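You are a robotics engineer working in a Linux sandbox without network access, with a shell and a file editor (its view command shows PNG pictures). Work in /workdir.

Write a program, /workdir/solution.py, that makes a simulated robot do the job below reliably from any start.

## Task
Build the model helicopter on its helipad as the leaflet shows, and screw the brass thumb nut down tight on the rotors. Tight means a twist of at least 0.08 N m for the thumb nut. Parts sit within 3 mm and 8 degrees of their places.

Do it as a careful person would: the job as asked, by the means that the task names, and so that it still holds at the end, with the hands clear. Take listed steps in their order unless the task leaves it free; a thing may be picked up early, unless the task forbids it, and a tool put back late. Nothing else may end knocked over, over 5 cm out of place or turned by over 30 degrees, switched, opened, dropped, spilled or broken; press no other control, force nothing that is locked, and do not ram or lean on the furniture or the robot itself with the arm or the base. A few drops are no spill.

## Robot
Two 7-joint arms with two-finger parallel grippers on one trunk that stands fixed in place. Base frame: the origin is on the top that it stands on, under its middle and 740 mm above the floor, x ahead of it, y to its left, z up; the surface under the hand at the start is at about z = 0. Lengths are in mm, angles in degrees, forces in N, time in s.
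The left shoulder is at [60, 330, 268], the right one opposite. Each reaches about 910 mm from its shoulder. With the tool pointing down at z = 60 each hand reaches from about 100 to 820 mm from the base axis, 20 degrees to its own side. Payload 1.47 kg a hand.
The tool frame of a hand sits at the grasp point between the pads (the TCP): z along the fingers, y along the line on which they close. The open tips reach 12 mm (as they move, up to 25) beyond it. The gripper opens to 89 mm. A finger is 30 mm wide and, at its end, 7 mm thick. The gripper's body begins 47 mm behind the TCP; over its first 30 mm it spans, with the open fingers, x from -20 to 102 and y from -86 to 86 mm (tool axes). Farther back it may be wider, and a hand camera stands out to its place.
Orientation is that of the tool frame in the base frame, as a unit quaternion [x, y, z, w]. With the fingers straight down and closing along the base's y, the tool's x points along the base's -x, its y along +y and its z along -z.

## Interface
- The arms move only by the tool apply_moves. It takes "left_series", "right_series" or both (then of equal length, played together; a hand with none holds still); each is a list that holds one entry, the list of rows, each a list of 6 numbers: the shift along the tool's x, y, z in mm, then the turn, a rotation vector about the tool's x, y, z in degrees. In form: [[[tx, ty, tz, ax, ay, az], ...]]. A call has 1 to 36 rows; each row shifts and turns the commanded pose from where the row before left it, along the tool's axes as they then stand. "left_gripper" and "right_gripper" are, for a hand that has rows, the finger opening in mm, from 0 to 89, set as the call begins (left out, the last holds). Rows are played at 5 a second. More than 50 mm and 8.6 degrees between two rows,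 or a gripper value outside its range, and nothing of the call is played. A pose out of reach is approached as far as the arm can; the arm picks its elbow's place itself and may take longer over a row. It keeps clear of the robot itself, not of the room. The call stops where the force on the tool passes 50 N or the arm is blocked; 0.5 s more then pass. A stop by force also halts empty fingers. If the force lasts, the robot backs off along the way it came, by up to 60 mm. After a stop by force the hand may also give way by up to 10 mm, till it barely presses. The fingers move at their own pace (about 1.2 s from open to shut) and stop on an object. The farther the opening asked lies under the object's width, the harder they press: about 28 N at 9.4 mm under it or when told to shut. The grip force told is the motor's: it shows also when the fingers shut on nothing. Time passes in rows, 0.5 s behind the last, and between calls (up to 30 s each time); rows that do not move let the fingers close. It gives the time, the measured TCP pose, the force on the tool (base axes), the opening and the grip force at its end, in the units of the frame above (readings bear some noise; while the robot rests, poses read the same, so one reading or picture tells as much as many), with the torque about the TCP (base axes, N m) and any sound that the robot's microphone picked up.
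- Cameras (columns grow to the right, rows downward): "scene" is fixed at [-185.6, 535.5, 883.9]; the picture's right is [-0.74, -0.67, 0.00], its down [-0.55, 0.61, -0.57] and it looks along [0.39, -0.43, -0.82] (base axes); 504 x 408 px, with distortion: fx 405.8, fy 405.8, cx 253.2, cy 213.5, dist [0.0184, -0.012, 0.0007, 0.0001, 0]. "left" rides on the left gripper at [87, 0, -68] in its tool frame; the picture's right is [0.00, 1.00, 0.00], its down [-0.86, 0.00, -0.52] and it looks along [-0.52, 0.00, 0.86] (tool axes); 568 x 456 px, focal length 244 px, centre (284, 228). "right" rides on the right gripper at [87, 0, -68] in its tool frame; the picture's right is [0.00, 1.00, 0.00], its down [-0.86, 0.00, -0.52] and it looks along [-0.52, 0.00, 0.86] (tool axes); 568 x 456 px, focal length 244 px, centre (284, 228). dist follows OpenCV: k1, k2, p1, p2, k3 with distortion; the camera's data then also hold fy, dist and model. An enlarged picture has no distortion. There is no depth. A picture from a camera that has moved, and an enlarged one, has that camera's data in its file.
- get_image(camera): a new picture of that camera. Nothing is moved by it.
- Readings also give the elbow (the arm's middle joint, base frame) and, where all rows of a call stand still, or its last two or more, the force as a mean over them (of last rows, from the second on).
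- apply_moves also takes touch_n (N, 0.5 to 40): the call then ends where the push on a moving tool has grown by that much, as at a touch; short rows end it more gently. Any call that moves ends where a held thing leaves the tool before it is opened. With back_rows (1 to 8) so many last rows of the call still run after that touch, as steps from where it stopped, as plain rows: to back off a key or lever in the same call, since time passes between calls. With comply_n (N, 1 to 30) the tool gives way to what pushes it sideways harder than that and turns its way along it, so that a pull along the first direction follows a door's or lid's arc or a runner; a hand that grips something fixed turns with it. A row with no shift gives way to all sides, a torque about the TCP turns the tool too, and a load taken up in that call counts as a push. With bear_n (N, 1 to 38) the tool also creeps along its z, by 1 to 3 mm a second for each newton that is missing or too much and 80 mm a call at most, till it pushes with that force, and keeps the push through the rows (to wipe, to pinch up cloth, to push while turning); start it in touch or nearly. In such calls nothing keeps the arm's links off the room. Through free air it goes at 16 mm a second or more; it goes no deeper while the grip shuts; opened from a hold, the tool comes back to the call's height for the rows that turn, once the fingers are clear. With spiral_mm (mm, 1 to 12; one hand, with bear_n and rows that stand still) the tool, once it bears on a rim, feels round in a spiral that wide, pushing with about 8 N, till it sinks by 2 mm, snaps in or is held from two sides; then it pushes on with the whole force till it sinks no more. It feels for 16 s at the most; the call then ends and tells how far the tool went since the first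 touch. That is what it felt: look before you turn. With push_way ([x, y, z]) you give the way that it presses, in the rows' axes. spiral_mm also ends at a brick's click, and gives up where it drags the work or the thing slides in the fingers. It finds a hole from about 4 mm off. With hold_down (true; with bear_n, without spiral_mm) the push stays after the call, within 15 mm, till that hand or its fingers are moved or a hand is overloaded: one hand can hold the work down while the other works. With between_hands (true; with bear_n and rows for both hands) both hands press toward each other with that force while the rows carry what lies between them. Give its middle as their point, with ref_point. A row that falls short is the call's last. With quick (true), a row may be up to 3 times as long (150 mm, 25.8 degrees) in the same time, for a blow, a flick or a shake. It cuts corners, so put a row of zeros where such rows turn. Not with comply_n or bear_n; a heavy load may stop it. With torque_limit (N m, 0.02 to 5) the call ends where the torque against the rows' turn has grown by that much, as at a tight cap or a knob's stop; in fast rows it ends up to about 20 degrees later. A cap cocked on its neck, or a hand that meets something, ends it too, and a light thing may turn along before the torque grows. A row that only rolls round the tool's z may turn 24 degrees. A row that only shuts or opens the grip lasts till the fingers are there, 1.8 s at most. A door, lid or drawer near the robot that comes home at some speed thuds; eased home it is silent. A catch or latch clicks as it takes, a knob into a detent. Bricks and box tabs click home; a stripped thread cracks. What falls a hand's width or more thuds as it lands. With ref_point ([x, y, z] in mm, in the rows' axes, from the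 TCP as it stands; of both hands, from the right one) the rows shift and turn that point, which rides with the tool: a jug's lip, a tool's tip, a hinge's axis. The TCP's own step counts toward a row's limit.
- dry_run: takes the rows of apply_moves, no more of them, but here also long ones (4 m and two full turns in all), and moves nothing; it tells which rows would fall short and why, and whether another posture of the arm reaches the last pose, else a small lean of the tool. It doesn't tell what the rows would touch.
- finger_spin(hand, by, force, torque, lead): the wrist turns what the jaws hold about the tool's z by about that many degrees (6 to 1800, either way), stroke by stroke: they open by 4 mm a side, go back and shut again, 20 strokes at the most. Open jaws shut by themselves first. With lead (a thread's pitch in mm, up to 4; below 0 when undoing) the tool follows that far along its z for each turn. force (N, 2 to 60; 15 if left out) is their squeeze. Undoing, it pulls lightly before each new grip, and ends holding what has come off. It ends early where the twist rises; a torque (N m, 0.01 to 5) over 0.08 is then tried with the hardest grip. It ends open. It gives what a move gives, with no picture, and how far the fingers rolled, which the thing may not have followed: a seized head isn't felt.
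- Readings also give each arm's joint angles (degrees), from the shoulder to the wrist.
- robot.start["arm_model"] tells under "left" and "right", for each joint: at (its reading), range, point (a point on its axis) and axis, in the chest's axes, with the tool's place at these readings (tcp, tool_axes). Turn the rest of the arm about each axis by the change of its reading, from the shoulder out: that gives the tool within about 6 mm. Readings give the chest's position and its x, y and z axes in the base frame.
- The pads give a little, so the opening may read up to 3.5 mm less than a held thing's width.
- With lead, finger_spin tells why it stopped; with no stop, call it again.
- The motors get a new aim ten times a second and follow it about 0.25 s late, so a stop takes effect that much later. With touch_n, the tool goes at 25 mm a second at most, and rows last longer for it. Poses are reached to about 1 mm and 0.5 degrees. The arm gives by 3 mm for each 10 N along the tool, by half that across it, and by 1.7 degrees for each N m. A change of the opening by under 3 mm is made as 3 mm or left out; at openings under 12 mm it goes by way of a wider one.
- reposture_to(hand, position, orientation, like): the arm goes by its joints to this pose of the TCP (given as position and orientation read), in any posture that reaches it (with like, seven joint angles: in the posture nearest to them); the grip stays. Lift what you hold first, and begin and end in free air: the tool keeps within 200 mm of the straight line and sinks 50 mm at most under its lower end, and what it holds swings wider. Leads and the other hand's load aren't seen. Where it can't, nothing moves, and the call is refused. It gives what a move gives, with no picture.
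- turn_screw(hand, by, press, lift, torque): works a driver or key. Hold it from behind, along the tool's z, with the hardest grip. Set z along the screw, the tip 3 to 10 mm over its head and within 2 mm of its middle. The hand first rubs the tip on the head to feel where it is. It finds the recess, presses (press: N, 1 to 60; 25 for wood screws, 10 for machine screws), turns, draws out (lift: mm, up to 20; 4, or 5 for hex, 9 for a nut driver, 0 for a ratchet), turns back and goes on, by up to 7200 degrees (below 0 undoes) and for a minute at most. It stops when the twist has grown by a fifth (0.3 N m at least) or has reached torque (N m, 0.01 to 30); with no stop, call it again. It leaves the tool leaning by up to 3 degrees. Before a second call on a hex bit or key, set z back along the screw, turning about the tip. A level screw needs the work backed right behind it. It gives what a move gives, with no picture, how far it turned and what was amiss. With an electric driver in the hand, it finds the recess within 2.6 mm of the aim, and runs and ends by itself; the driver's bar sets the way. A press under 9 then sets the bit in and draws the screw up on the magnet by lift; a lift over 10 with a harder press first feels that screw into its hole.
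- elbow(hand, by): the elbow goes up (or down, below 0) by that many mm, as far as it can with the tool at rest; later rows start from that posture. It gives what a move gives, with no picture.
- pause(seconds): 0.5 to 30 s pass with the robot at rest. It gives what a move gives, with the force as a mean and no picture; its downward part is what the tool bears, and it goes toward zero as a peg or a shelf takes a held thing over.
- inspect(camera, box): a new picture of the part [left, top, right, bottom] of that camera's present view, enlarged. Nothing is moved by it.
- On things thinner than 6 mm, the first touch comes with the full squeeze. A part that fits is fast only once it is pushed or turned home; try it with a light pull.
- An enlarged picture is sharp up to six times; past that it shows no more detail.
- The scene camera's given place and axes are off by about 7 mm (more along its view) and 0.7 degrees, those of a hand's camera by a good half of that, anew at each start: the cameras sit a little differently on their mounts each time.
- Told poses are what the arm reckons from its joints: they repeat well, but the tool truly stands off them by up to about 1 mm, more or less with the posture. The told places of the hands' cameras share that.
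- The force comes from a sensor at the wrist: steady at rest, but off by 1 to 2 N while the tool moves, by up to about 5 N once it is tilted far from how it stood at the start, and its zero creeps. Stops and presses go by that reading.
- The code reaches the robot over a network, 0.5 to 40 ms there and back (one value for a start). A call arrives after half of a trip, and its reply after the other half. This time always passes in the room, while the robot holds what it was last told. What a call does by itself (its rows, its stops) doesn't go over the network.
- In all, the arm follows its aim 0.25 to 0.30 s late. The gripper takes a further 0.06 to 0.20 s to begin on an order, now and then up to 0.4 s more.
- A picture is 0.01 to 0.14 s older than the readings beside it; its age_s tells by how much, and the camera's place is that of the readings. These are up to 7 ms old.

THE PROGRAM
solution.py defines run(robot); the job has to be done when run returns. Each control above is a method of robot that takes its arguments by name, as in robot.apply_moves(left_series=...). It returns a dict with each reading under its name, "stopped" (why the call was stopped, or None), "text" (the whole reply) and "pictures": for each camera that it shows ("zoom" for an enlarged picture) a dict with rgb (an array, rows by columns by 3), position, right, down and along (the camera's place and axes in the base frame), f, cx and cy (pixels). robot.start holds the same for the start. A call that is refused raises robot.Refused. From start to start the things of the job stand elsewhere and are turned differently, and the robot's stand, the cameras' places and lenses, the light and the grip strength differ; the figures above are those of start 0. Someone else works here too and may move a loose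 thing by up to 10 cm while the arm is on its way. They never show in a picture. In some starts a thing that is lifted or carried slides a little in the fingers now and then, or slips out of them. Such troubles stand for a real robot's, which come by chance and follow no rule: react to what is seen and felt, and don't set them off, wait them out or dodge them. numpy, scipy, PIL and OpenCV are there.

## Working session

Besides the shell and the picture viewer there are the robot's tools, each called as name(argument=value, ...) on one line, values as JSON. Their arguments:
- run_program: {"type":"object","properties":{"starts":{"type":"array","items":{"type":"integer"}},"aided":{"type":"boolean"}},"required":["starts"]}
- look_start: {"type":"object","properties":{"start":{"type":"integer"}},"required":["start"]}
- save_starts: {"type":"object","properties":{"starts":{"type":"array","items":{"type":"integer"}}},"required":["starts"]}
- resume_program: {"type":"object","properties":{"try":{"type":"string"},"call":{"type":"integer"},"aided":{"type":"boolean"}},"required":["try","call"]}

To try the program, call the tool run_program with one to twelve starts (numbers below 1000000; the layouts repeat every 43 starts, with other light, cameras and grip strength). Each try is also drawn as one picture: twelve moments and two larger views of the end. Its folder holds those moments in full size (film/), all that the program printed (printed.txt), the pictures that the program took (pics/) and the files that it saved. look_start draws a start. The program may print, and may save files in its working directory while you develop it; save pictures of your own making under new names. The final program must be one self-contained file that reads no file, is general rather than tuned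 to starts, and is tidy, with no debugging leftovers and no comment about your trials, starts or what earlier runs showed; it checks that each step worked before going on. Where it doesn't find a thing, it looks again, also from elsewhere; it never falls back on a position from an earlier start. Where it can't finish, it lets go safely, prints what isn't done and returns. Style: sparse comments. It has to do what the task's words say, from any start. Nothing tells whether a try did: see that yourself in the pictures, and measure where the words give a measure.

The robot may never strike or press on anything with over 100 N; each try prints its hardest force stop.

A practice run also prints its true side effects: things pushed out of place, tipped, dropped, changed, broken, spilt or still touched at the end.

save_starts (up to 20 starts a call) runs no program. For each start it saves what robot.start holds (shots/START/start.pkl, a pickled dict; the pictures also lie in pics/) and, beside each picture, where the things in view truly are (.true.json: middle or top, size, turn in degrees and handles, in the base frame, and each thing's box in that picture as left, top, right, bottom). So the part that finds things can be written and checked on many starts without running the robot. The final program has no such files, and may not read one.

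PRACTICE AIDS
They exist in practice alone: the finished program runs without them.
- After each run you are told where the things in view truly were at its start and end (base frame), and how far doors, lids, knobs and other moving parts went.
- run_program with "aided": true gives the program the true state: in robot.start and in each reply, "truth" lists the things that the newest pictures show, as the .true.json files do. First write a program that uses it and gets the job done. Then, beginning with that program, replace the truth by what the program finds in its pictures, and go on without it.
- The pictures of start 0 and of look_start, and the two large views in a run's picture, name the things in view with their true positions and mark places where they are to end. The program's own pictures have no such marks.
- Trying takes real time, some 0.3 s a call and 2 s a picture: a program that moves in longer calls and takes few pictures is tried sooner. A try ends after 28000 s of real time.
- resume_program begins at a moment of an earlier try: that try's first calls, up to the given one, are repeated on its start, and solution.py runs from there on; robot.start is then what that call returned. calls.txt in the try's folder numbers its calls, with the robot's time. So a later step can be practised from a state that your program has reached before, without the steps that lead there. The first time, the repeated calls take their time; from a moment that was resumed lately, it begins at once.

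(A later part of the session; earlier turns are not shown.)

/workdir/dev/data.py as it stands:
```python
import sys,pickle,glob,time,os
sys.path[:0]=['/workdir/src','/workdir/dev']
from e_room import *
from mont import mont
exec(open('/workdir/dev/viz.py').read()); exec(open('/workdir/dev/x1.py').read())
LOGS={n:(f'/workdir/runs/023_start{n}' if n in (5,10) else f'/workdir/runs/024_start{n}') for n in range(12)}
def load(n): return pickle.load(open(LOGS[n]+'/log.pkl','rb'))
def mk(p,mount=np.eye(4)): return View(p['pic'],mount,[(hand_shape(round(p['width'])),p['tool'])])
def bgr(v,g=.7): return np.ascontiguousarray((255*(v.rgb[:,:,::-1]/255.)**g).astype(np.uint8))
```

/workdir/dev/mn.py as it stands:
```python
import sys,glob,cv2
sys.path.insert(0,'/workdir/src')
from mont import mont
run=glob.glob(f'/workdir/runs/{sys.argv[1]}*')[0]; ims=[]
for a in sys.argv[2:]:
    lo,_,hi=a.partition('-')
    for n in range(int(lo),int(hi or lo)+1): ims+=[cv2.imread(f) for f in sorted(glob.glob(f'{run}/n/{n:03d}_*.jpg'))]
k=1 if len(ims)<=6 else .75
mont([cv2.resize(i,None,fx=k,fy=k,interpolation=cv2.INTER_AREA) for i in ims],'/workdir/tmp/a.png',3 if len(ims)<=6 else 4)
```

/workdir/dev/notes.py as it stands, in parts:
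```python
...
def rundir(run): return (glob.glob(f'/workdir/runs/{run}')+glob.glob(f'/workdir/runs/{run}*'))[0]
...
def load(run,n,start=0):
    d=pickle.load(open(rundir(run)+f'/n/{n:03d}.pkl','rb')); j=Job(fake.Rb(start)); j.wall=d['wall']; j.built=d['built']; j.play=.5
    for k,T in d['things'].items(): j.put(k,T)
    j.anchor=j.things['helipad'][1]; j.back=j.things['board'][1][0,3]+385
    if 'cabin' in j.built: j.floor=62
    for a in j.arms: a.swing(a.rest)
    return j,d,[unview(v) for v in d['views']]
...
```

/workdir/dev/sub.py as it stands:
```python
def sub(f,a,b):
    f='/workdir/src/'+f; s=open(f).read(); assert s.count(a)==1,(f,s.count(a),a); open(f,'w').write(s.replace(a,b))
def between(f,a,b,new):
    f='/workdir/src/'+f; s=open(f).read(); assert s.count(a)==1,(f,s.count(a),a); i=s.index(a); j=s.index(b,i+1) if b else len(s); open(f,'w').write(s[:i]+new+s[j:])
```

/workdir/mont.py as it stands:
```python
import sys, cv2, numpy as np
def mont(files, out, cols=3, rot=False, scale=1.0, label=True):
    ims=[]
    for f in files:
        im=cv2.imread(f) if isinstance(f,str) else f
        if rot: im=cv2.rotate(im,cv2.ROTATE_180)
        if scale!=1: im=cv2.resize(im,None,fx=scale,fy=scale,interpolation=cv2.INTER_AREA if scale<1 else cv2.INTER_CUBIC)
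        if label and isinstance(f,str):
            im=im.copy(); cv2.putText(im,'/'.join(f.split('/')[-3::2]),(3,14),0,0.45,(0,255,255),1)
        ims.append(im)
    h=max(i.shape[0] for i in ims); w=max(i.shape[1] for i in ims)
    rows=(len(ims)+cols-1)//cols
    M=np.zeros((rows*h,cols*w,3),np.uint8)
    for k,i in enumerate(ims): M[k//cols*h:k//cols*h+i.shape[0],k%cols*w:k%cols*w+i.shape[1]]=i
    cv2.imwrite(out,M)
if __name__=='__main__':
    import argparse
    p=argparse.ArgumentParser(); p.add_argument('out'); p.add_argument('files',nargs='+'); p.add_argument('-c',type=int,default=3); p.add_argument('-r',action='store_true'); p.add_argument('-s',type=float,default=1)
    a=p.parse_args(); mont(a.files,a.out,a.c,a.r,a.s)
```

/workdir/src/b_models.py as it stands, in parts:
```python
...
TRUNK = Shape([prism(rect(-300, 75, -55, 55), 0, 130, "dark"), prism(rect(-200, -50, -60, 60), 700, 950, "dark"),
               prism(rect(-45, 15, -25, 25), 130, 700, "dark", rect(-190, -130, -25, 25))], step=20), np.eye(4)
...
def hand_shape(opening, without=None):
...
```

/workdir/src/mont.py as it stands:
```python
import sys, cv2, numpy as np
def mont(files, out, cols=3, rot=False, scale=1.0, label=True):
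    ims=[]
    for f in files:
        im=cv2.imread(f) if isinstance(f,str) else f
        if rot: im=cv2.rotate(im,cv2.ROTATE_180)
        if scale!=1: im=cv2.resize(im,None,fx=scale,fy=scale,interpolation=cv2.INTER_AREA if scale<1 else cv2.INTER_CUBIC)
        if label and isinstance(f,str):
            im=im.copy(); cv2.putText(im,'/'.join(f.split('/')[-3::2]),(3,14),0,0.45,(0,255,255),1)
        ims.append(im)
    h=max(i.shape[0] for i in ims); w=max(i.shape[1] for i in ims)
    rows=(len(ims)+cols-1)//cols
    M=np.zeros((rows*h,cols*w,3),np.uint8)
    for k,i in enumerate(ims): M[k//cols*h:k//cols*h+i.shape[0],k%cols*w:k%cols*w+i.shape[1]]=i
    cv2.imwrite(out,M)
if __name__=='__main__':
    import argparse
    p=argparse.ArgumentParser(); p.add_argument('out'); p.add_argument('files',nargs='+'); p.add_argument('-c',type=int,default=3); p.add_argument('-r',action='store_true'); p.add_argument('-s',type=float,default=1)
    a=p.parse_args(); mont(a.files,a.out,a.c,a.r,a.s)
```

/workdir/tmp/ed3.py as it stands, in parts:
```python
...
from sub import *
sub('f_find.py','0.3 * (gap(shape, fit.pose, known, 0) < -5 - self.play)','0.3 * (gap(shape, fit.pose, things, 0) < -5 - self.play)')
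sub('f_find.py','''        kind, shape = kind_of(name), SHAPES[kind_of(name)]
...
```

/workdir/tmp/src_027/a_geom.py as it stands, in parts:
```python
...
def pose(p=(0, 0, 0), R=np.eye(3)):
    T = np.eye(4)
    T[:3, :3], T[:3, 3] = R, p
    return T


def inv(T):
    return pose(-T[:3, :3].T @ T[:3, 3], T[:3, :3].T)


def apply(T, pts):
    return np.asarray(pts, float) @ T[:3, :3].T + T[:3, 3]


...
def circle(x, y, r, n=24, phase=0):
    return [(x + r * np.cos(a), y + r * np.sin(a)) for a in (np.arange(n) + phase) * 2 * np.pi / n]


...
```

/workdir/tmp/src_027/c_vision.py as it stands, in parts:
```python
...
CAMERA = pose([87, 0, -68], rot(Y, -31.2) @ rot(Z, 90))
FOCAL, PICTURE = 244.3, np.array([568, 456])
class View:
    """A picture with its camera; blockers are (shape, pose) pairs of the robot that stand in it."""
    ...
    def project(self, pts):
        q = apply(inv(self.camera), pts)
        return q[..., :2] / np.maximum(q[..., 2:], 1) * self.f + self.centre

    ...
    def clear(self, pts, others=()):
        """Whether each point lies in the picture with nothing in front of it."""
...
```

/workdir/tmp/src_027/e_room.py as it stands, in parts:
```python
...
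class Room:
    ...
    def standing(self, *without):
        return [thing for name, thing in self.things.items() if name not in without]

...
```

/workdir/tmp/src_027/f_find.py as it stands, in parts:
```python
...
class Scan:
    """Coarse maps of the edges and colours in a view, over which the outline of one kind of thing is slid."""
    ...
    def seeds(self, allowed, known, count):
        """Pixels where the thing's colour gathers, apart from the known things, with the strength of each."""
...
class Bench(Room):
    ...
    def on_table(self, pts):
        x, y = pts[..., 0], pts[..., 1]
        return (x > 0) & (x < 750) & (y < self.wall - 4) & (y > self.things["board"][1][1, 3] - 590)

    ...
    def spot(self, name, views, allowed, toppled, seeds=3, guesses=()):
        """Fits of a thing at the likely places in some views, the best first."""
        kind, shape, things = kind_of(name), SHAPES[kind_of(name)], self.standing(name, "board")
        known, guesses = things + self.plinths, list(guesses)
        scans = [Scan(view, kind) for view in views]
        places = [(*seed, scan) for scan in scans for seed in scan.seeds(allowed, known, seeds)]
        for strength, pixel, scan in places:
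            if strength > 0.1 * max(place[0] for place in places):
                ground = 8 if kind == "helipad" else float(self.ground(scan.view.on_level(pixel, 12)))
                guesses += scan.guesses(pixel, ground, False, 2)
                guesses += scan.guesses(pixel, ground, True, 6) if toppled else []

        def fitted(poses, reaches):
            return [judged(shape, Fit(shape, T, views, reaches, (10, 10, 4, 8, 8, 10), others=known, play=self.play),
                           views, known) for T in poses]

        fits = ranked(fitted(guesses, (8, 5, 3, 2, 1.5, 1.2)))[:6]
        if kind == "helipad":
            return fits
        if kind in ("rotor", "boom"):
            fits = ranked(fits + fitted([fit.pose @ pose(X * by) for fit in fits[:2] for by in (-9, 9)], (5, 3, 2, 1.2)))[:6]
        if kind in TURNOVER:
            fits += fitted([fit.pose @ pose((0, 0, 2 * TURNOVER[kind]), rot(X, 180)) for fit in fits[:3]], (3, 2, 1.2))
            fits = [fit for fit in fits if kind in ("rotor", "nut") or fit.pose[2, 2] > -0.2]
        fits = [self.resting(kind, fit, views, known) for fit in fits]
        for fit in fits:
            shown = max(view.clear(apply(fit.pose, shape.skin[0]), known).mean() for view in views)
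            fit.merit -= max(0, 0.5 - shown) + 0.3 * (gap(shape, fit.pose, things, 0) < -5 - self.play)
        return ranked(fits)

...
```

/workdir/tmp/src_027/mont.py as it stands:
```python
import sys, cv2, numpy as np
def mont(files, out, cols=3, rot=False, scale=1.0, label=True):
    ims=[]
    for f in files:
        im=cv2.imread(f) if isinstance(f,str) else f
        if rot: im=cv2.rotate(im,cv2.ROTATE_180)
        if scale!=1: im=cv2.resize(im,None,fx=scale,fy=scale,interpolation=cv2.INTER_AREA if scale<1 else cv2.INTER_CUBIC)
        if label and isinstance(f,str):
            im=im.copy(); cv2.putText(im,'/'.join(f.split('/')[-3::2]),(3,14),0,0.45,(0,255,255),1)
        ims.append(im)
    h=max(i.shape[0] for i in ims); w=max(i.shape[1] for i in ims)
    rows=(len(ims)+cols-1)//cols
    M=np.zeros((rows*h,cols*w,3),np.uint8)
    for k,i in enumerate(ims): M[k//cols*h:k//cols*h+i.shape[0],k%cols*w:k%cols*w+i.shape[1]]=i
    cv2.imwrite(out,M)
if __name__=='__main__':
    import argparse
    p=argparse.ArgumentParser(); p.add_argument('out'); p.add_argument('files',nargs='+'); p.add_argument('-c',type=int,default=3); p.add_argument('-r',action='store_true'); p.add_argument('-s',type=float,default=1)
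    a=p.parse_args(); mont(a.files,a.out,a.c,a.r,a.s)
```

```bash
cd /workdir && sed -n '/== rotor seat/,/checkpoint rotor/p' runs/030_start8/log.txt | cut -c1-150;  sed -n '/== rotor seat/,/checkpoint rotor/p' runs/030_start9/log.txt | cut -c1-150; cat tmp/find2.py; python dev/mn.py 030_start9 76-78,81,90,97
```

```text
== rotor seat l c8/2 w22+16 lean 0>0 s0 d6.0 at [397.8 -31.3   8. ] 446.2
#79 follow rotor s0.88 c0.70 n324 d[ 0.3  0.6 -0. ] r[-0.   0.  -0.5]
#80 follow rotor s0.86 c0.59 n306 d[ 0.   0.3 -0. ] r[-0.  0.  0.]
grip rotor [-0.3  0.4  0.1] 22.0 22
#81 gripped rotor s0.87 c0.42 n174 d[ 0.2  0.8 -0.1] r[ 0.  -1.   0.1]
#82 held rotor s0.92 c0.46 n177 d[-0.5 -0.4 -0. ] r[0.  0.3 0.2]
#83 pad  s0.80 c0.00 n547 d[ 0.3  1.4 -1.4] r[ 0.3 -0.2 -0.4]
#84 held rotor s0.92 c0.44 n173 d[ 0.1  0.3 -0. ] r[0.  0.3 0. ]
#85 pad  s0.81 c0.00 n1071 [0.8, 0.82] d[ 0.  -0.   0.1] r[0. 0. 0.]
 try 0 [ 0.1 -0.4  0. ] None
  lower 38.7 [-0.5  0.3  1. ] [ 0.3 -0.5] stopped in row 8
  lower 38.7 [-0.5  0.4  1. ] [ 0.3 -0.5] stopped in row 3
  lower 38.9 [-0.5  0.2  0.6] [-0.2  1. ] stopped in row 3
  lower 39.1 [-0.3  0.7  0.8] [-0.2 -0.7] stopped in row 3
  lower 38.8 [-0.1  0.8  0.6] [-0.9 -0.2] stopped in row 3
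  lower 38.8 [-0.4  0.3  0.4] [ 0.1 -0.4] stopped in row 3
  lower 38.5 [-0.3  0.2  0.1] [-0.3  0.5] stopped in row 3
  lower 38.7 [-0.5  0.4  0.4] [-0.3  0.1] stopped in row 3
#86 held rotor s0.93 c0.43 n174 d[ 0.2 -0.1 -0. ] r[ 0.   0.2 -0.1]
#87 pad  s0.81 c0.00 n1592 [0.8, 0.81, 0.8] d[ 0.   0.2 -0. ] r[-0.1 -0.  -0.1]
 try 1 [-0.8  0.3 -0. ] None
  lower 38.9 [-0.3  0.7  0.9] [ 0.8 -1. ] stopped in row 8
  lower 38.9 [-0.1  0.7  0.8] [ 0.7 -0.7] stopped in row 3
  lower 38.7 [-0.2  0.3  0.1] [0.2 0.4] stopped in row 3
  lower 38.9 [0.1 0.8 0.7] [-0.9 -0.7] stopped in row 3
  lower 38.8 [0.  0.5 0.9] [-0.4  0.2] stopped in row 3
  lower 39.1 [-0.1  0.8  0.8] [ 0.1 -0.4] stopped in row 3
  lower 38.6 [-0.3  0.4  0.4] [0.2 0. ] stopped in row 3
  lower 0.8 [-0.1  0.5  1.3] [ 0.3 -0.4] stopped in row 1
#88 pad  s0.81 c0.00 n665 d[-0.  -0.1  0.1] r[-0.1  0.  -0.1]
#89 sits 1.17 rotor s0.88 c0.76 n326 d[-0.1 -0.1  0.2] r[ 0.1 -0.1  0.3]
checkpoint rotor 510.7 cpu 66
== rotor seat l c8/2 w22+16 lean 0>0 s0 d6.0 at [420.7  16.5   8. ] 286.4
#64 follow rotor s0.84 c0.56 n325 d[-0.2 -0.9  0. ] r[-0.  -0.   0.1]
#65 follow rotor s0.80 c0.62 n295 d[ 0.1 -0.5  0. ] r[-0.  0. -0.]
grip rotor [-0.5 -0.5 -0.3] 22.0 22
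#66 gripped rotor s0.86 c0.70 n175 d[ 0.9 -0.1  0.1] r[-0.5  0.8  0. ]
#67 SLID 0.72 rotor s0.92 c0.49 n170 d[-2.7  0.6  1.8] r[-0.2 -2.1  3.4]
#68 pad  s0.78 c0.00 n497 d[-1.1  0.4 -0.5] r[ 0.2 -0.1 -0.1]
#69 held rotor s0.91 c0.45 n177 d[ 0.3 -0.2 -0. ] r[ 0.   0.  -0.1]
#70 pad  s0.79 c0.00 n999 [0.79, 0.79] d[ 0.1 -0.1 -0.1] r[0.1 0.  0. ]
 try 0 [-0.7 -0.2 -0. ] None
  lower 37.3 [0.6 0.6 0.8] [0.3 0.1] stopped in row 9
  lower 37.4 [-0.4  0.8  0.9] [ 0.6 -0.2] stopped in row 3
  lower 37.4 [0.2 0.1 0.9] [-0.3  1.4] stopped in row 3
  lower 38.0 [0.6 0.7 0.3] [ 0.1 -1.3] stopped in row 3
  lower 37.7 [0.3 0.5 1.1] [-0.6 -0.4] stopped in row 4
  lower 37.8 [0.5 0.6 0.7] [-0.6  0.2] stopped in row 3
  lower 38.0 [0.2 0.3 0.5] [ 0.3 -0.8] stopped in row 3
  lower 37.3 [0.1 0.7 0.9] [0.5 0.3] stopped in row 3
#71 held rotor s0.89 c0.44 n175 d[-0.2  0.2  0. ] r[-0.   0.1  0.2]
#72 pad  s0.79 c0.00 n1526 [0.79, 0.78, 0.79] d[-0.1 -0.1  0.1] r[0.1 0.  0. ]
 try 1 [ 0.7 -0.5  0. ] None
  lower 51.3 [ 0.5 -0.1  1. ] [-0.8 -0.1] stopped in row 4
 try 2 [ 0.4 -0.6  0. ] None
  lower 37.1 [ 0.6 -0.2  0.9] [-0.7 -0.1] stopped in row 9
  lower 37.1 [ 0.7 -0.2  0.6] [-0.8 -0.2] stopped in row 3
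  lower -0.4 [ 1.2 -1.6  1.1] [-0.6  1.2] stopped in row 1
#73 pad  s0.73 c0.00 n603 d[0.  0.3 0.4] r[-0.4  0.1  0. ]
#74 sits 1.06 rotor s0.88 c0.41 n325 d[ 0.2 -0.3  0. ] r[ 0.3 -0.  10.2]
checkpoint rotor 341.4 cpu 36
import sys; sys.path.insert(0,'/workdir/dev')
from data import *
from f_find import *
import fake
np.set_printoptions(precision=2,suppress=True,linewidth=200)
N2={k.replace('rotor2','second rotor'):v for k,v in NAMES.items()}
def setup(n,say=print):
    L=load(n); Tr=L['truth']; be=Bench(fake.Rb(n)); be.panoramas=[mk(p) for p in L['pano']]
    t0=time.time(); be.find_room(); f=be.spot('helipad',be.panoramas,be.on_table,False)[0]; be.things['helipad']=SHAPES['helipad'],f.pose
    say('--',n,'pad %.2f'%f.merit,end=' ')
    for a in be.arms:
        f=be.calibrate(a,[mk(p) for p in L['cal'] if p['side']==a.side]); say(np.array(f.supports),f.pose[:3,3],end=' ')
    be.panoramas=[mk(p,a.mount) for p,a in zip(L['pano'],be.arms)]; be.play=.7
    s=be.find_room(); b=Tr['helicopter project board']; t=Tr['helicopter leaflet']; B=be.things['board'][1]; F=be.things['leaflet'][1]
    say('\n   board',B[:2,3]-b['centre'][:2],'leaflet %.2f'%s,apply(F,[96.5,0,0])[:2]-t['centre'][:2],'%.1f'%(rotvec(F)[2]-t['yaw']-90),'wall %.0f'%(be.wall-B[1,3]),'t %.1f'%(time.time()-t0))
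    return L,Tr,be
def show(name,f,fits,Tr,t0,dd=2.5,da=4):
    kind=kind_of(name); sh=SHAPES[kind]
    def near(f): return min([x for m,x in Tr.items() if m.rstrip('2')==NAMES[kind]],key=lambda x:np.linalg.norm(apply(f.pose,sh.middle)-x['centre']))
    x=near(f); d=apply(f.pose,sh.middle)-x['centre']; wrong=[r for r in fits if np.linalg.norm(apply(r.pose,sh.middle)-near(r)['centre'])>25]; riv=[r for r in fits if differ(kind,r.pose,f.pose)>15 and r not in wrong]
    yaw=(np.degrees(np.arctan2(f.pose[1,0],f.pose[0,0]))-x['yaw']+180)%360-180
    if kind in('gear','rotor'): yaw=(yaw+90)%180-90
    if kind in ROUND: yaw=0
    bad=np.linalg.norm(d)>dd or abs(angle(f.pose[:3,2],Z)-x['tilt'])>da or abs(yaw)>da or f.merit<.88 or (wrong and wrong[0].merit>f.merit-.15) or (riv and riv[0].merit>f.merit-.08)
    if bad or '-v' in sys.argv: print(f'{name[-7:]:7s} m {f.merit:.2f} s {f.support:.2f} c {f.tint:.2f} d {np.round(d,1)} tilt {angle(f.pose[:3,2],Z):.0f}/{x["tilt"]} yaw {yaw:.0f}', 'wrong %.2f'%wrong[0].merit if wrong else '','rival %.2f'%riv[0].merit if riv else '','t %.1f'%(time.time()-t0))
ALL=('cabin','gear','boom','rotor','second rotor','cowl','canopy','fin','nut','spacer')
if __name__=='__main__':
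  for n in [int(a) for a in sys.argv[1:] if a[0]!='-']:
    L,Tr,be=setup(n,lambda *a,**k:0); t0=time.time(); be.find_parts(ALL); print('--',n,'t %.0f'%(time.time()-t0))
    for name in ALL:
        if name not in be.things: print(name,'none'); continue
        show(name,be.last[name][0],be.last[name],Tr,time.time(),6,8)
    pickle.dump(([a.mount for a in be.arms],{k:v[1] for k,v in be.things.items()},be.wall),open(f'tmp/st{n}.pkl','wb'))
    print('  close'); be.play=.4
    for name in ALL:
        if name not in be.things: continue
        t0=time.time(); k=kind_of(name); T=be.things[name][1]
        if k=='rotor': k=min(('rotor','rotor2'),key=lambda m:np.linalg.norm(Tr[m]['centre']-T[:3,3]))
        vs=[mk(p,be.arms[p['side']=='right'].mount) for p in L['close'][k]]
        f=be.measure(name,vs,T); show(name,be.last[name][0],be.last[name],Tr,t0,2,2.5)Traceback (most recent call last):
  File "/workdir/dev/mn.py", line 7, in <module>
    for n in range(int(lo),int(hi or lo)+1): ims+=[cv2.imread(f) for f in sorted(glob.glob(f'{run}/n/{n:03d}_*.jpg'))]
                           ~~~^^^^^^^^^^
ValueError: invalid literal for int() with base 10: '78,81,90,97'
```

View /workdir/tmp/a.png

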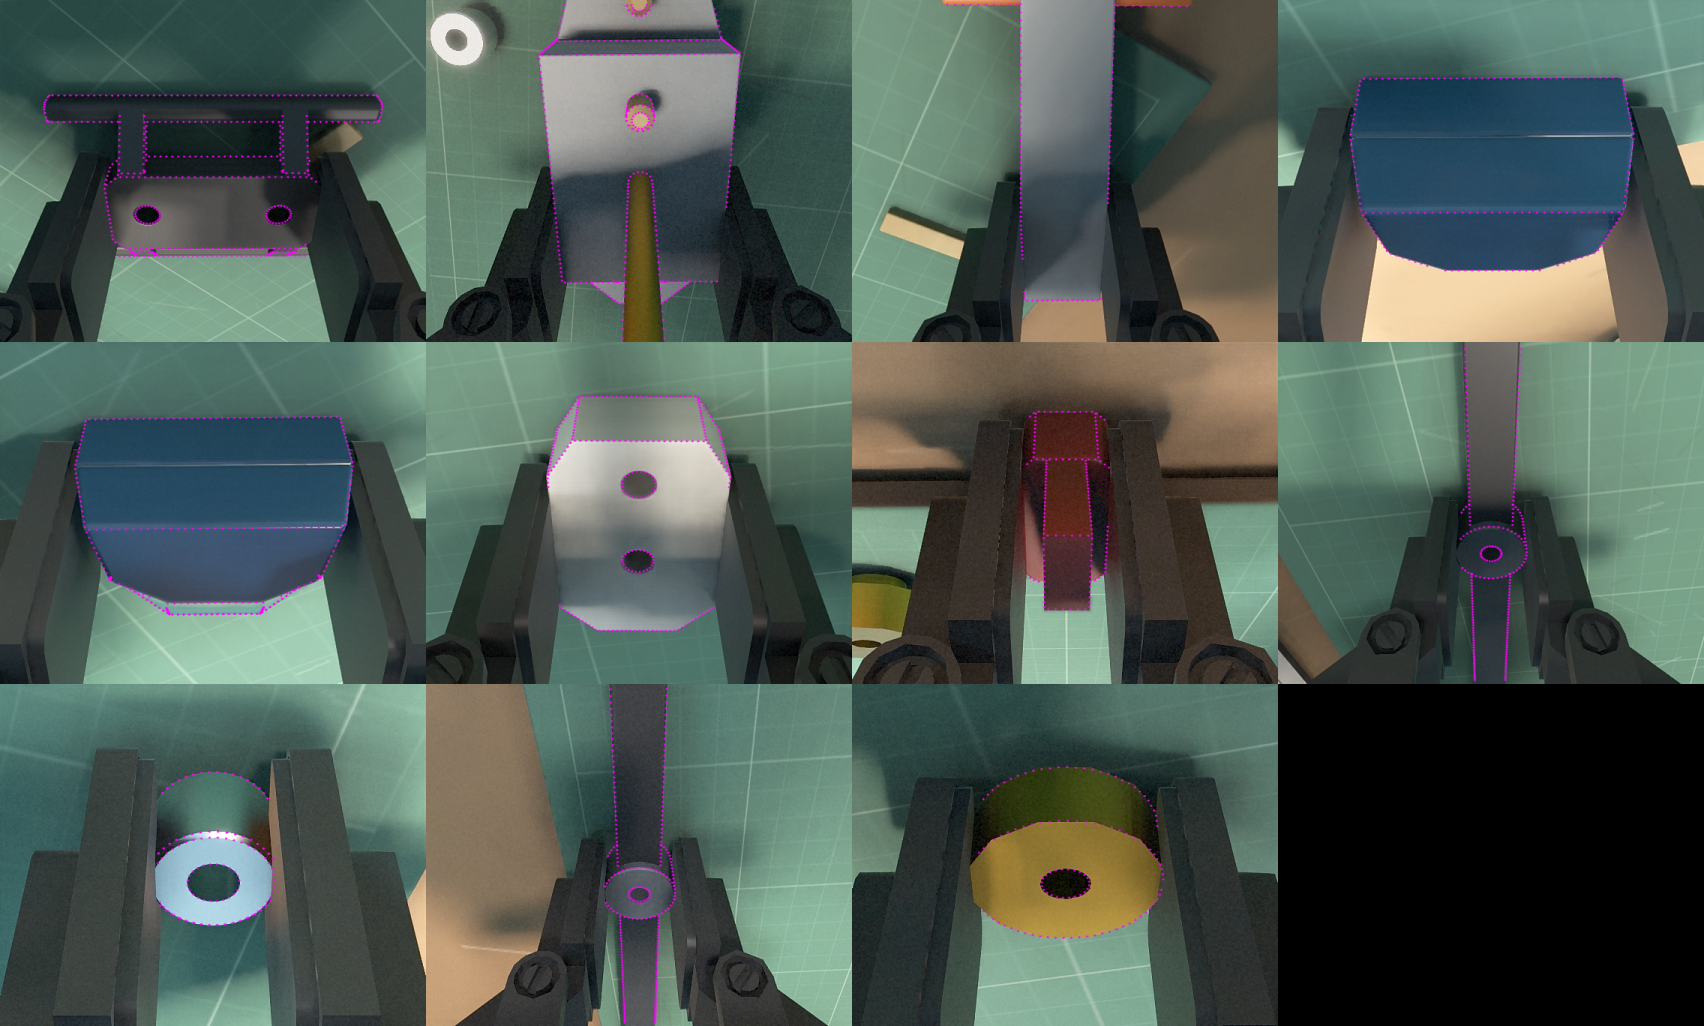

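```bash
cd /workdir && python dev/mn.py 030_start9 76-78 81 90 97; ls runs/030_start9/pics | wc -l; grep -n "inspect" runs/030_start9/calls.txt | awk '{print $1,$2}' | sed -n 1,400p | awk '{t=int($2/3); c[t]++; if(c[t]==6) print}'
```

```text
392
10:10 6.6
19:19 15.3
310:310 369.4
321:321 380.6
382:382 499.3
391:391 508.4
432:432 578.5
```

View /workdir/tmp/a.png

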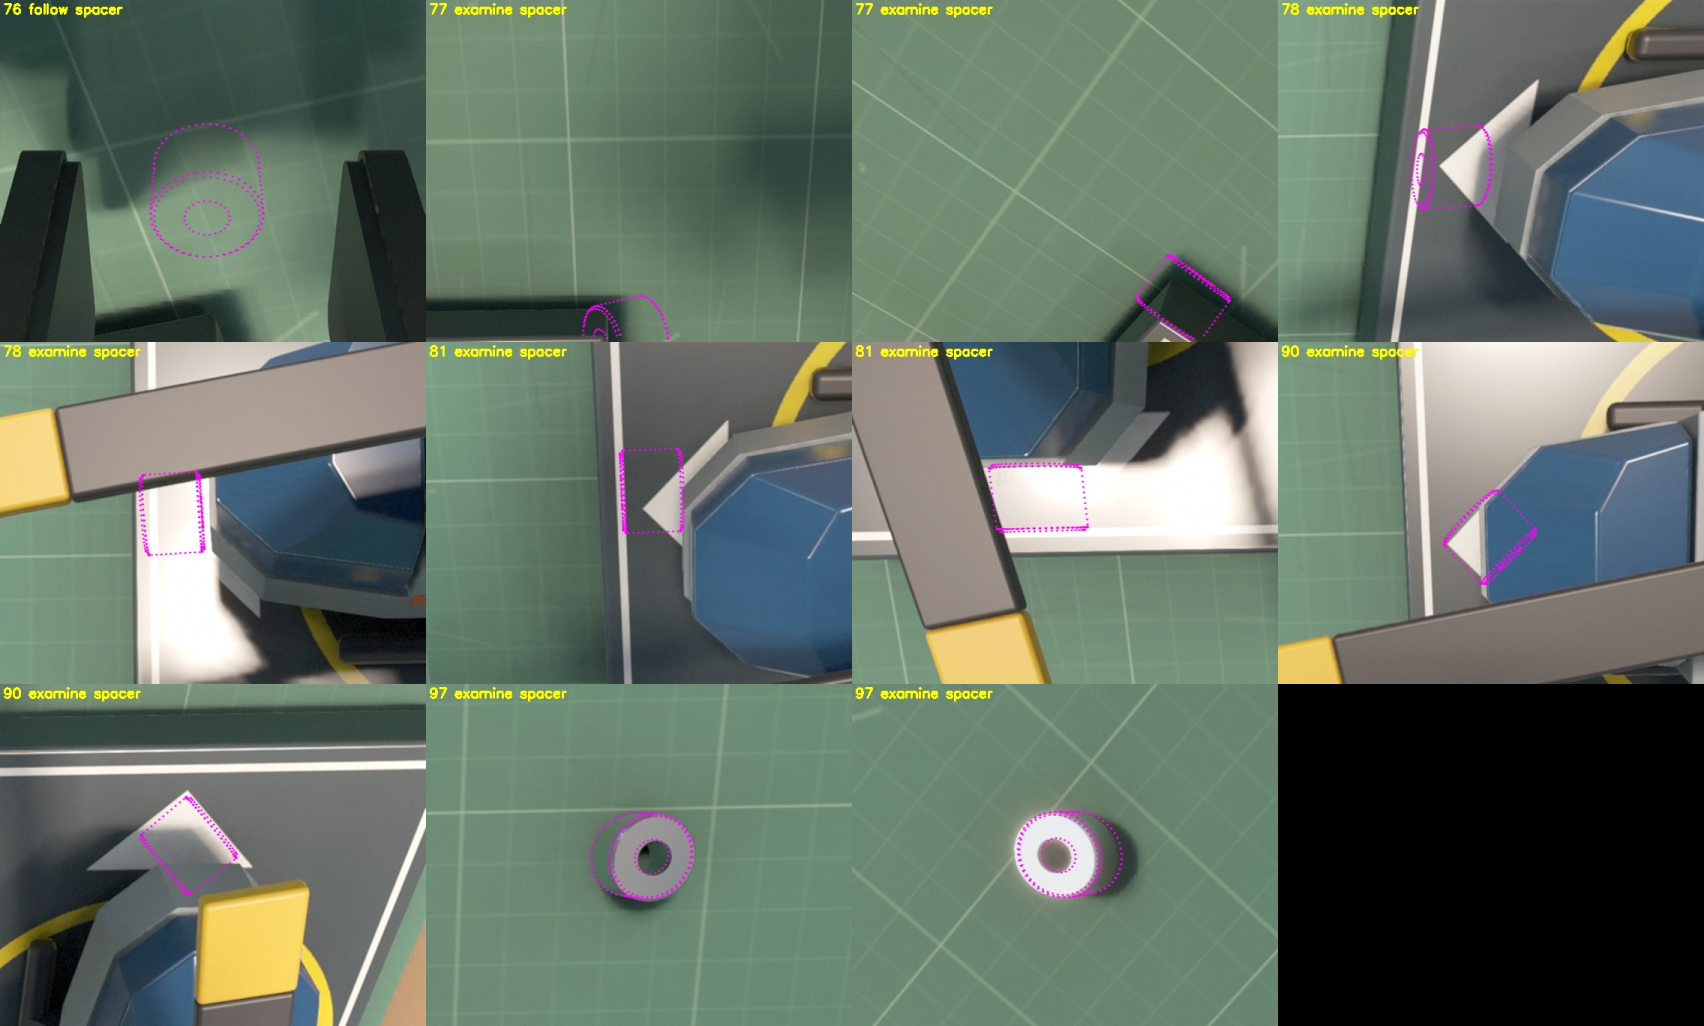

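```bash
cd /workdir && sed -n 303,325p runs/030_start9/calls.txt | cut -c1-110; ls runs/030_start9/pics | sed -n '150,200p' | tr '\n' ' '; cat runs/030_start9/pics/$(ls runs/030_start9/pics | grep json | sed -n 90p); cat dev/fake.py | head -60
```

```text
303 367.6 s reposture_to
304 369.2 s apply_moves
305 369.2 s inspect
306 369.3 s inspect
307 369.3 s inspect
308 369.4 s inspect
309 369.4 s inspect
310 369.4 s inspect
311 371.6 s reposture_to
312 373.7 s reposture_to
313 376.7 s reposture_to
314 378.8 s reposture_to
315 380.4 s apply_moves
316 380.4 s inspect
317 380.4 s inspect
318 380.5 s inspect
319 380.5 s inspect
320 380.5 s inspect
321 380.6 s inspect
322 391.0 s reposture_to
323 391.0 s inspect
324 392.5 s reposture_to
325 393.8 s reposture_to
258_zoom.png 260_zoom.json 260_zoom.png 263_zoom.json 263_zoom.png 267_zoom.json 267_zoom.png 270_zoom.json 270_zoom.png 274_zoom.json 274_zoom.png 281_zoom.json 281_zoom.png 282_zoom.json 282_zoom.png 284_zoom.json 284_zoom.png 285_zoom.json 285_zoom.png 304_zoom.json 304_zoom.png 305_zoom.json 305_zoom.png 318_zoom.json 318_zoom.png 324_zoom.json 324_zoom.png 327_zoom.json 327_zoom.png 334_zoom.json 334_zoom.png 336_zoom.json 336_zoom.png 340_zoom.json 340_zoom.png 341_zoom.json 341_zoom.png 342_zoom.json 342_zoom.png 343_zoom.json 343_zoom.png 344_zoom.json 344_zoom.png 345_zoom.json 345_zoom.png 352_zoom.json 352_zoom.png 353_zoom.json 353_zoom.png 354_zoom.json 354_zoom.png {"position": [317.4, 173.2, 231.5], "right": [1.0, 0.0018, 0.0032], "down": [-0.0002, -0.8562, 0.5166], "along": [0.0037, -0.5166, -0.8562], "f": 1375.6, "cx": 284.0, "cy": 658.7, "age_s": 0.02}import pickle,sys,json,numpy as np
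sys.path[:0]=['/workdir/src','/workdir/dev']
from d_arm import *
class Rb:
    class Refused(Exception): pass
    def __init__(s,n):
        s.start=pickle.load(open(f'/workdir/shots/{n}/start.pkl','rb')); s.rd=dict(s.start); s.n=0
        s.start['truth']=[t for c in ('scene','left','right') for t in json.load(open(f'/workdir/shots/{n}/pics/000_{c}.true.json'))['things']]
        s.arms={k:Arm(s,k,s.rd) for k in ('left','right')}
    def put(s,side,q,T,dt):
        s.rd.update({f'{side}_joint angles':list(q),f'{side}_position':T[:3,3].tolist(),f'{side}_orientation':Rotation.from_matrix(T[:3,:3]).as_quat().tolist(),'stopped':None}); s.rd['clock']+=dt; s.n+=1
        return dict(s.rd)
    def reposture_to(s,hand,position,orientation,like):
        return s.put(hand,like,pose(position,Rotation.from_quat(orientation).as_matrix()),.7+np.abs(s.arms[hand].joints-like).max()/50)
    def apply_moves(s,**k):
        side='left' if 'left_series' in k else 'right'; a=s.arms[side]; T=a.tool; q=a.joints
        for r in k[side+'_series'][0]:
            T=T@pose(r[:3],rot(r[3:])); q2=a.solve(T,q); q=q if q2 is None else q2
        if side+'_gripper' in k: s.rd[side+'_gripper_width']=k[side+'_gripper']
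        return s.put(side,q,T,.5+.2*len(k[side+'_series'][0]))
    def inspect(s,camera,box):
        C=s.arms[camera].tool@CAMERA; k=568/(box[2]-box[0])
        p=dict(rgb=np.zeros((456,568,3),np.uint8),f=FOCAL*k,cx=(284-box[0])*k,cy=(228-box[1])*k,position=C[:3,3],right=C[:3,0],down=C[:3,1],along=C[:3,2])
        return dict(pictures={'zoom':p,camera:p})
    def get_image(s,camera): return s.inspect(camera if camera!='scene' else 'left',[0,0,568,456])|({'pictures':{'scene':0}} if camera=='scene' else {})
```

```bash
cd /workdir && cat > dev/panos.py <<'E'
from notes import *
import json,os
def panos(run):
    """All panoramas of a run, rebuilt from its tiles."""
    D=rundir(run); cp=pickle.load(open(D+'/cp_helipad.pkl','rb')); out=[]; group=[]
    fs=sorted(glob.glob(D+'/pics/*_zoom.json'),key=lambda f:int(os.path.basename(f).split('_')[0]))
    for f in fs:
        j=json.load(open(f))
        if group and group[-1][1]['position']!=j['position']: group=[]
        group.append((f,j))
        if len(group)==6:
            whole=dict(f=FOCAL*3,cx=852,cy=684,rgb=np.zeros((888,1704,3),np.uint8))
            for g,t in group:
                k=whole['f']/t['f']; M=np.array([[k,0,851.5-k*(t['cx']-.5)],[0,k,683.5-k*(t['cy']-.5)]])
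                cv2.warpAffine(cv2.imread(g[:-4]+'png')[...,::-1].copy(),M,(1704,888),whole['rgb'],borderMode=cv2.BORDER_TRANSPARENT)
            v=View({**j,**whole},cp['mounts'][len(out)%2]); v.blockers=[(hand_shape(89,'camera'),v.told@inv(CAMERA))]; out.append(v)
    return [out[i:i+2] for i in range(0,len(out),2)]
E
cat > tmp/sp1.py <<'E'
import sys; sys.path.insert(0,'/workdir/dev')
from panos import *
P=panos('030_start9'); j,d,_=load('030_start9',77,9); print(len(P),list(j.things)); ims=[]
for ps in P[1:]:
    j.panoramas=ps; j.things.pop('spacer',None); known=j.standing('board')+j.plinths
    for v in ps:
        im=np.ascontiguousarray(v.rgb[...,::-1]); u=v.project(np.array([362,205,16.])); cv2.circle(im,tuple(int(x) for x in u),40,(0,255,255),2)
        for s,p in Scan(v,'spacer').seeds(j.on_table,known,8):
            cv2.circle(im,tuple(int(x) for x in p),25,(255,0,255),2); cv2.putText(im,'%.3f'%s,(int(p[0])+25,int(p[1])),0,1,(255,0,255),2)
        ims.append(im)
    for top in (False,True): print([(round(f.merit,2),round(f.support,2),f.pose[:2,3].round().tolist()) for f in j.spot('spacer',ps,j.on_table,top,3+top)[:4]])
cv2.imwrite('/workdir/tmp/a.png',cv2.resize(np.vstack([np.hstack(ims[i:i+2]) for i in range(0,len(ims)-1,2)]),None,fx=.5,fy=.5,interpolation=cv2.INTER_AREA))
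E
python tmp/sp1.py
```

```text
3 ['leaflet', 'board', 'helipad', 'nut', 'second rotor', 'gear', 'cabin', 'boom', 'canopy', 'cowl', 'fin', 'rotor']
[(np.float64(0.53), np.float64(0.24), [733.0, 535.0]), (np.float64(0.47), np.float64(0.21), [27.0, 31.0]), (np.float64(0.45), np.float64(0.16), [734.0, -530.0]), (np.float64(0.44), np.float64(0.15), [734.0, 509.0])]
[(np.float64(1.01), np.float64(0.72), [722.0, 305.0]), (np.float64(1.01), np.float64(0.71), [722.0, 307.0]), (np.float64(0.9), np.float64(0.6), [722.0, 314.0]), (np.float64(0.81), np.float64(0.52), [722.0, -541.0])]
[(np.float64(0.64), np.float64(0.45), [316.0, -181.0]), (np.float64(0.6), np.float64(0.38), [313.0, 19.0]), (np.float64(0.44), np.float64(0.24), [311.0, -37.0])]
[(np.float64(0.84), np.float64(0.63), [306.0, 17.0]), (np.float64(0.79), np.float64(0.6), [322.0, -180.0]), (np.float64(0.71), np.float64(0.52), [308.0, -179.0]), (np.float64(0.57), np.float64(0.37), [306.0, -34.0])]
```

View /workdir/tmp/a.png

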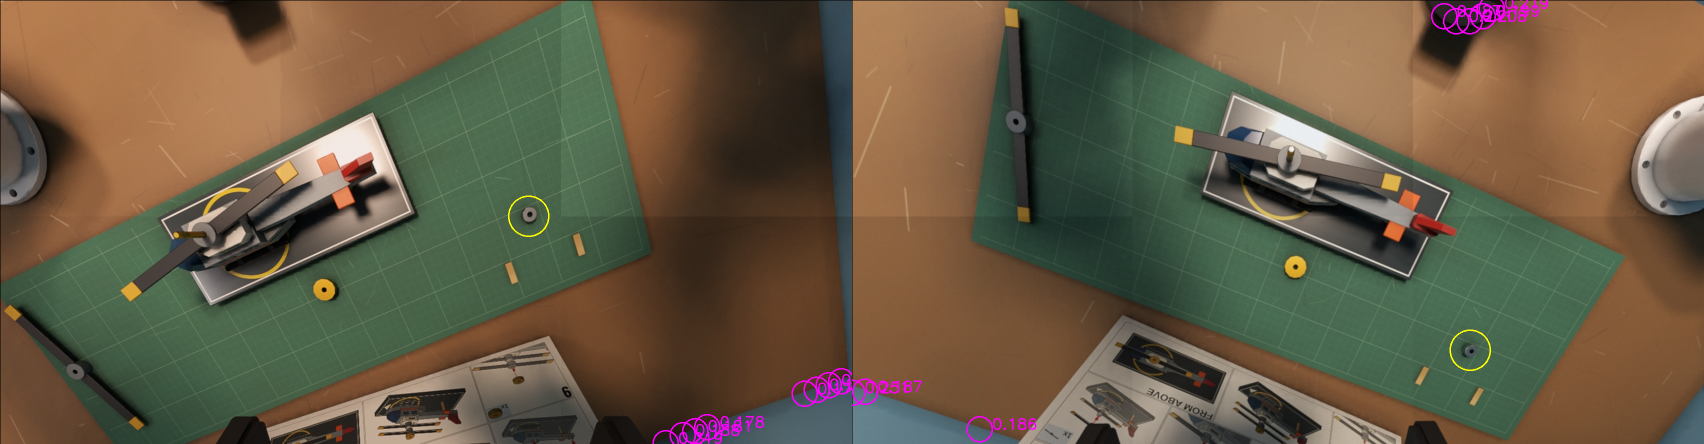

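```bash
cd /workdir && python - <<'E'
import sys; sys.path.insert(0,'dev')
from sub import *
sub('f_find.py',"return (x > 0) & (x < 750) & (y","return (x > 0) & (x < self.back) & (y")
sub('f_find.py',"known, guesses = things + self.plinths, list(guesses)","known, guesses = things + self.plinths + [TRUNK], list(guesses)")
E
cat > tmp/sp2.py <<'E'
import sys; sys.path.insert(0,'/workdir/dev')
from panos import *
import re
crops=[]
for D in sorted(glob.glob('/workdir/runs/027*')+glob.glob('/workdir/runs/026_start1')+glob.glob('/workdir/runs/030_start9')):
    run=os.path.basename(D); st=int(run.split('start')[1]); P=panos(run); j,d,_=load(run,1,st)
    if 'spacer' not in j.things: continue
    at=apply(j.things['spacer'][1],[0,0,8]); sets=[(P[0],at)]
    if run=='030_start9': j,d,_=load(run,77,9); sets=[(P[1],np.array([362,205,16.]))]
    j.things.pop('spacer',None); known=j.standing('board')+j.plinths+[TRUNK]
    for ps,at in sets:
      for v in ps:
        u=v.project(at); S=list(Scan(v,'spacer').seeds(j.on_table,known,30)); r=[i for i,(s,p) in enumerate(S) if np.linalg.norm(p-u)<20]
        print(run,'clear',v.clear(at[None],known)[0],'rank',r[:1],[round(float(S[i][0]),3) for i in r[:1]],'of',np.array([s for s,p in S[:5]]).round(3),len(S))
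        crops.append(cv2.resize(cv2.getRectSubPix(np.ascontiguousarray(v.rgb[...,::-1]),(60,60),tuple(map(float,u))),(140,140)))
crops+=[crops[0]*0]*(-len(crops)%10)
cv2.imwrite('/workdir/tmp/a.png',np.vstack([np.hstack(crops[i:i+10]) for i in range(0,len(crops),10)]))
E
python tmp/sp2.py
```

```text
026_start1 clear True rank [0] [0.187] of [0.19 0.1  0.05 0.05 0.05] 30
026_start1 clear True rank [0] [0.192] of [0.19 0.05 0.05 0.05 0.05] 30
027_start0 clear True rank [0] [0.198] of [0.2  0.05 0.05 0.05 0.05] 30
027_start0 clear True rank [0] [0.181] of [0.18 0.05 0.05 0.05 0.05] 30
027_start10 clear True rank [0] [0.184] of [0.18 0.07 0.07 0.06 0.06] 30
027_start11 clear True rank [0] [0.193] of [0.19 0.11 0.08 0.06 0.05] 30
027_start11 clear True rank [0] [0.196] of [0.2  0.05 0.04 0.04 0.04] 30
027_start2 clear True rank [0] [0.179] of [0.18 0.11 0.1  0.09 0.09] 30
027_start3 clear True rank [0] [0.222] of [0.22 0.16 0.16 0.15 0.14] 30
027_start4 clear True rank [0] [0.137] of [0.14 0.08 0.08 0.08 0.08] 30
027_start4 clear False rank [] [] of [0.06 0.06 0.06 0.06 0.06] 30
027_start5 clear True rank [] [] of [0.23 0.2  0.18 0.17 0.17] 30
027_start5 clear False rank [] [] of [0.16 0.14 0.14 0.14 0.13] 30
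027_start6 clear True rank [0] [0.207] of [0.21 0.19 0.18 0.17 0.17] 30
027_start6 clear True rank [8] [0.181] of [0.24 0.23 0.23 0.23 0.22] 30
027_start7 clear True rank [0] [0.232] of [0.23 0.06 0.06 0.06 0.06] 30
027_start7 clear True rank [0] [0.18] of [0.18 0.06 0.06 0.05 0.05] 30
027_start8 clear True rank [5] [0.195] of [0.21 0.21 0.21 0.21 0.2 ] 30
027_start8 clear True rank [14] [0.173] of [0.21 0.2  0.2  0.19 0.19] 30
027_start9 clear True rank [0] [0.196] of [0.2  0.05 0.05 0.04 0.04] 30
030_start9 clear True rank [0] [0.154] of [0.15 0.04 0.04 0.04 0.04] 30
030_start9 clear True rank [0] [0.182] of [0.18 0.16 0.15 0.13 0.12] 30
```

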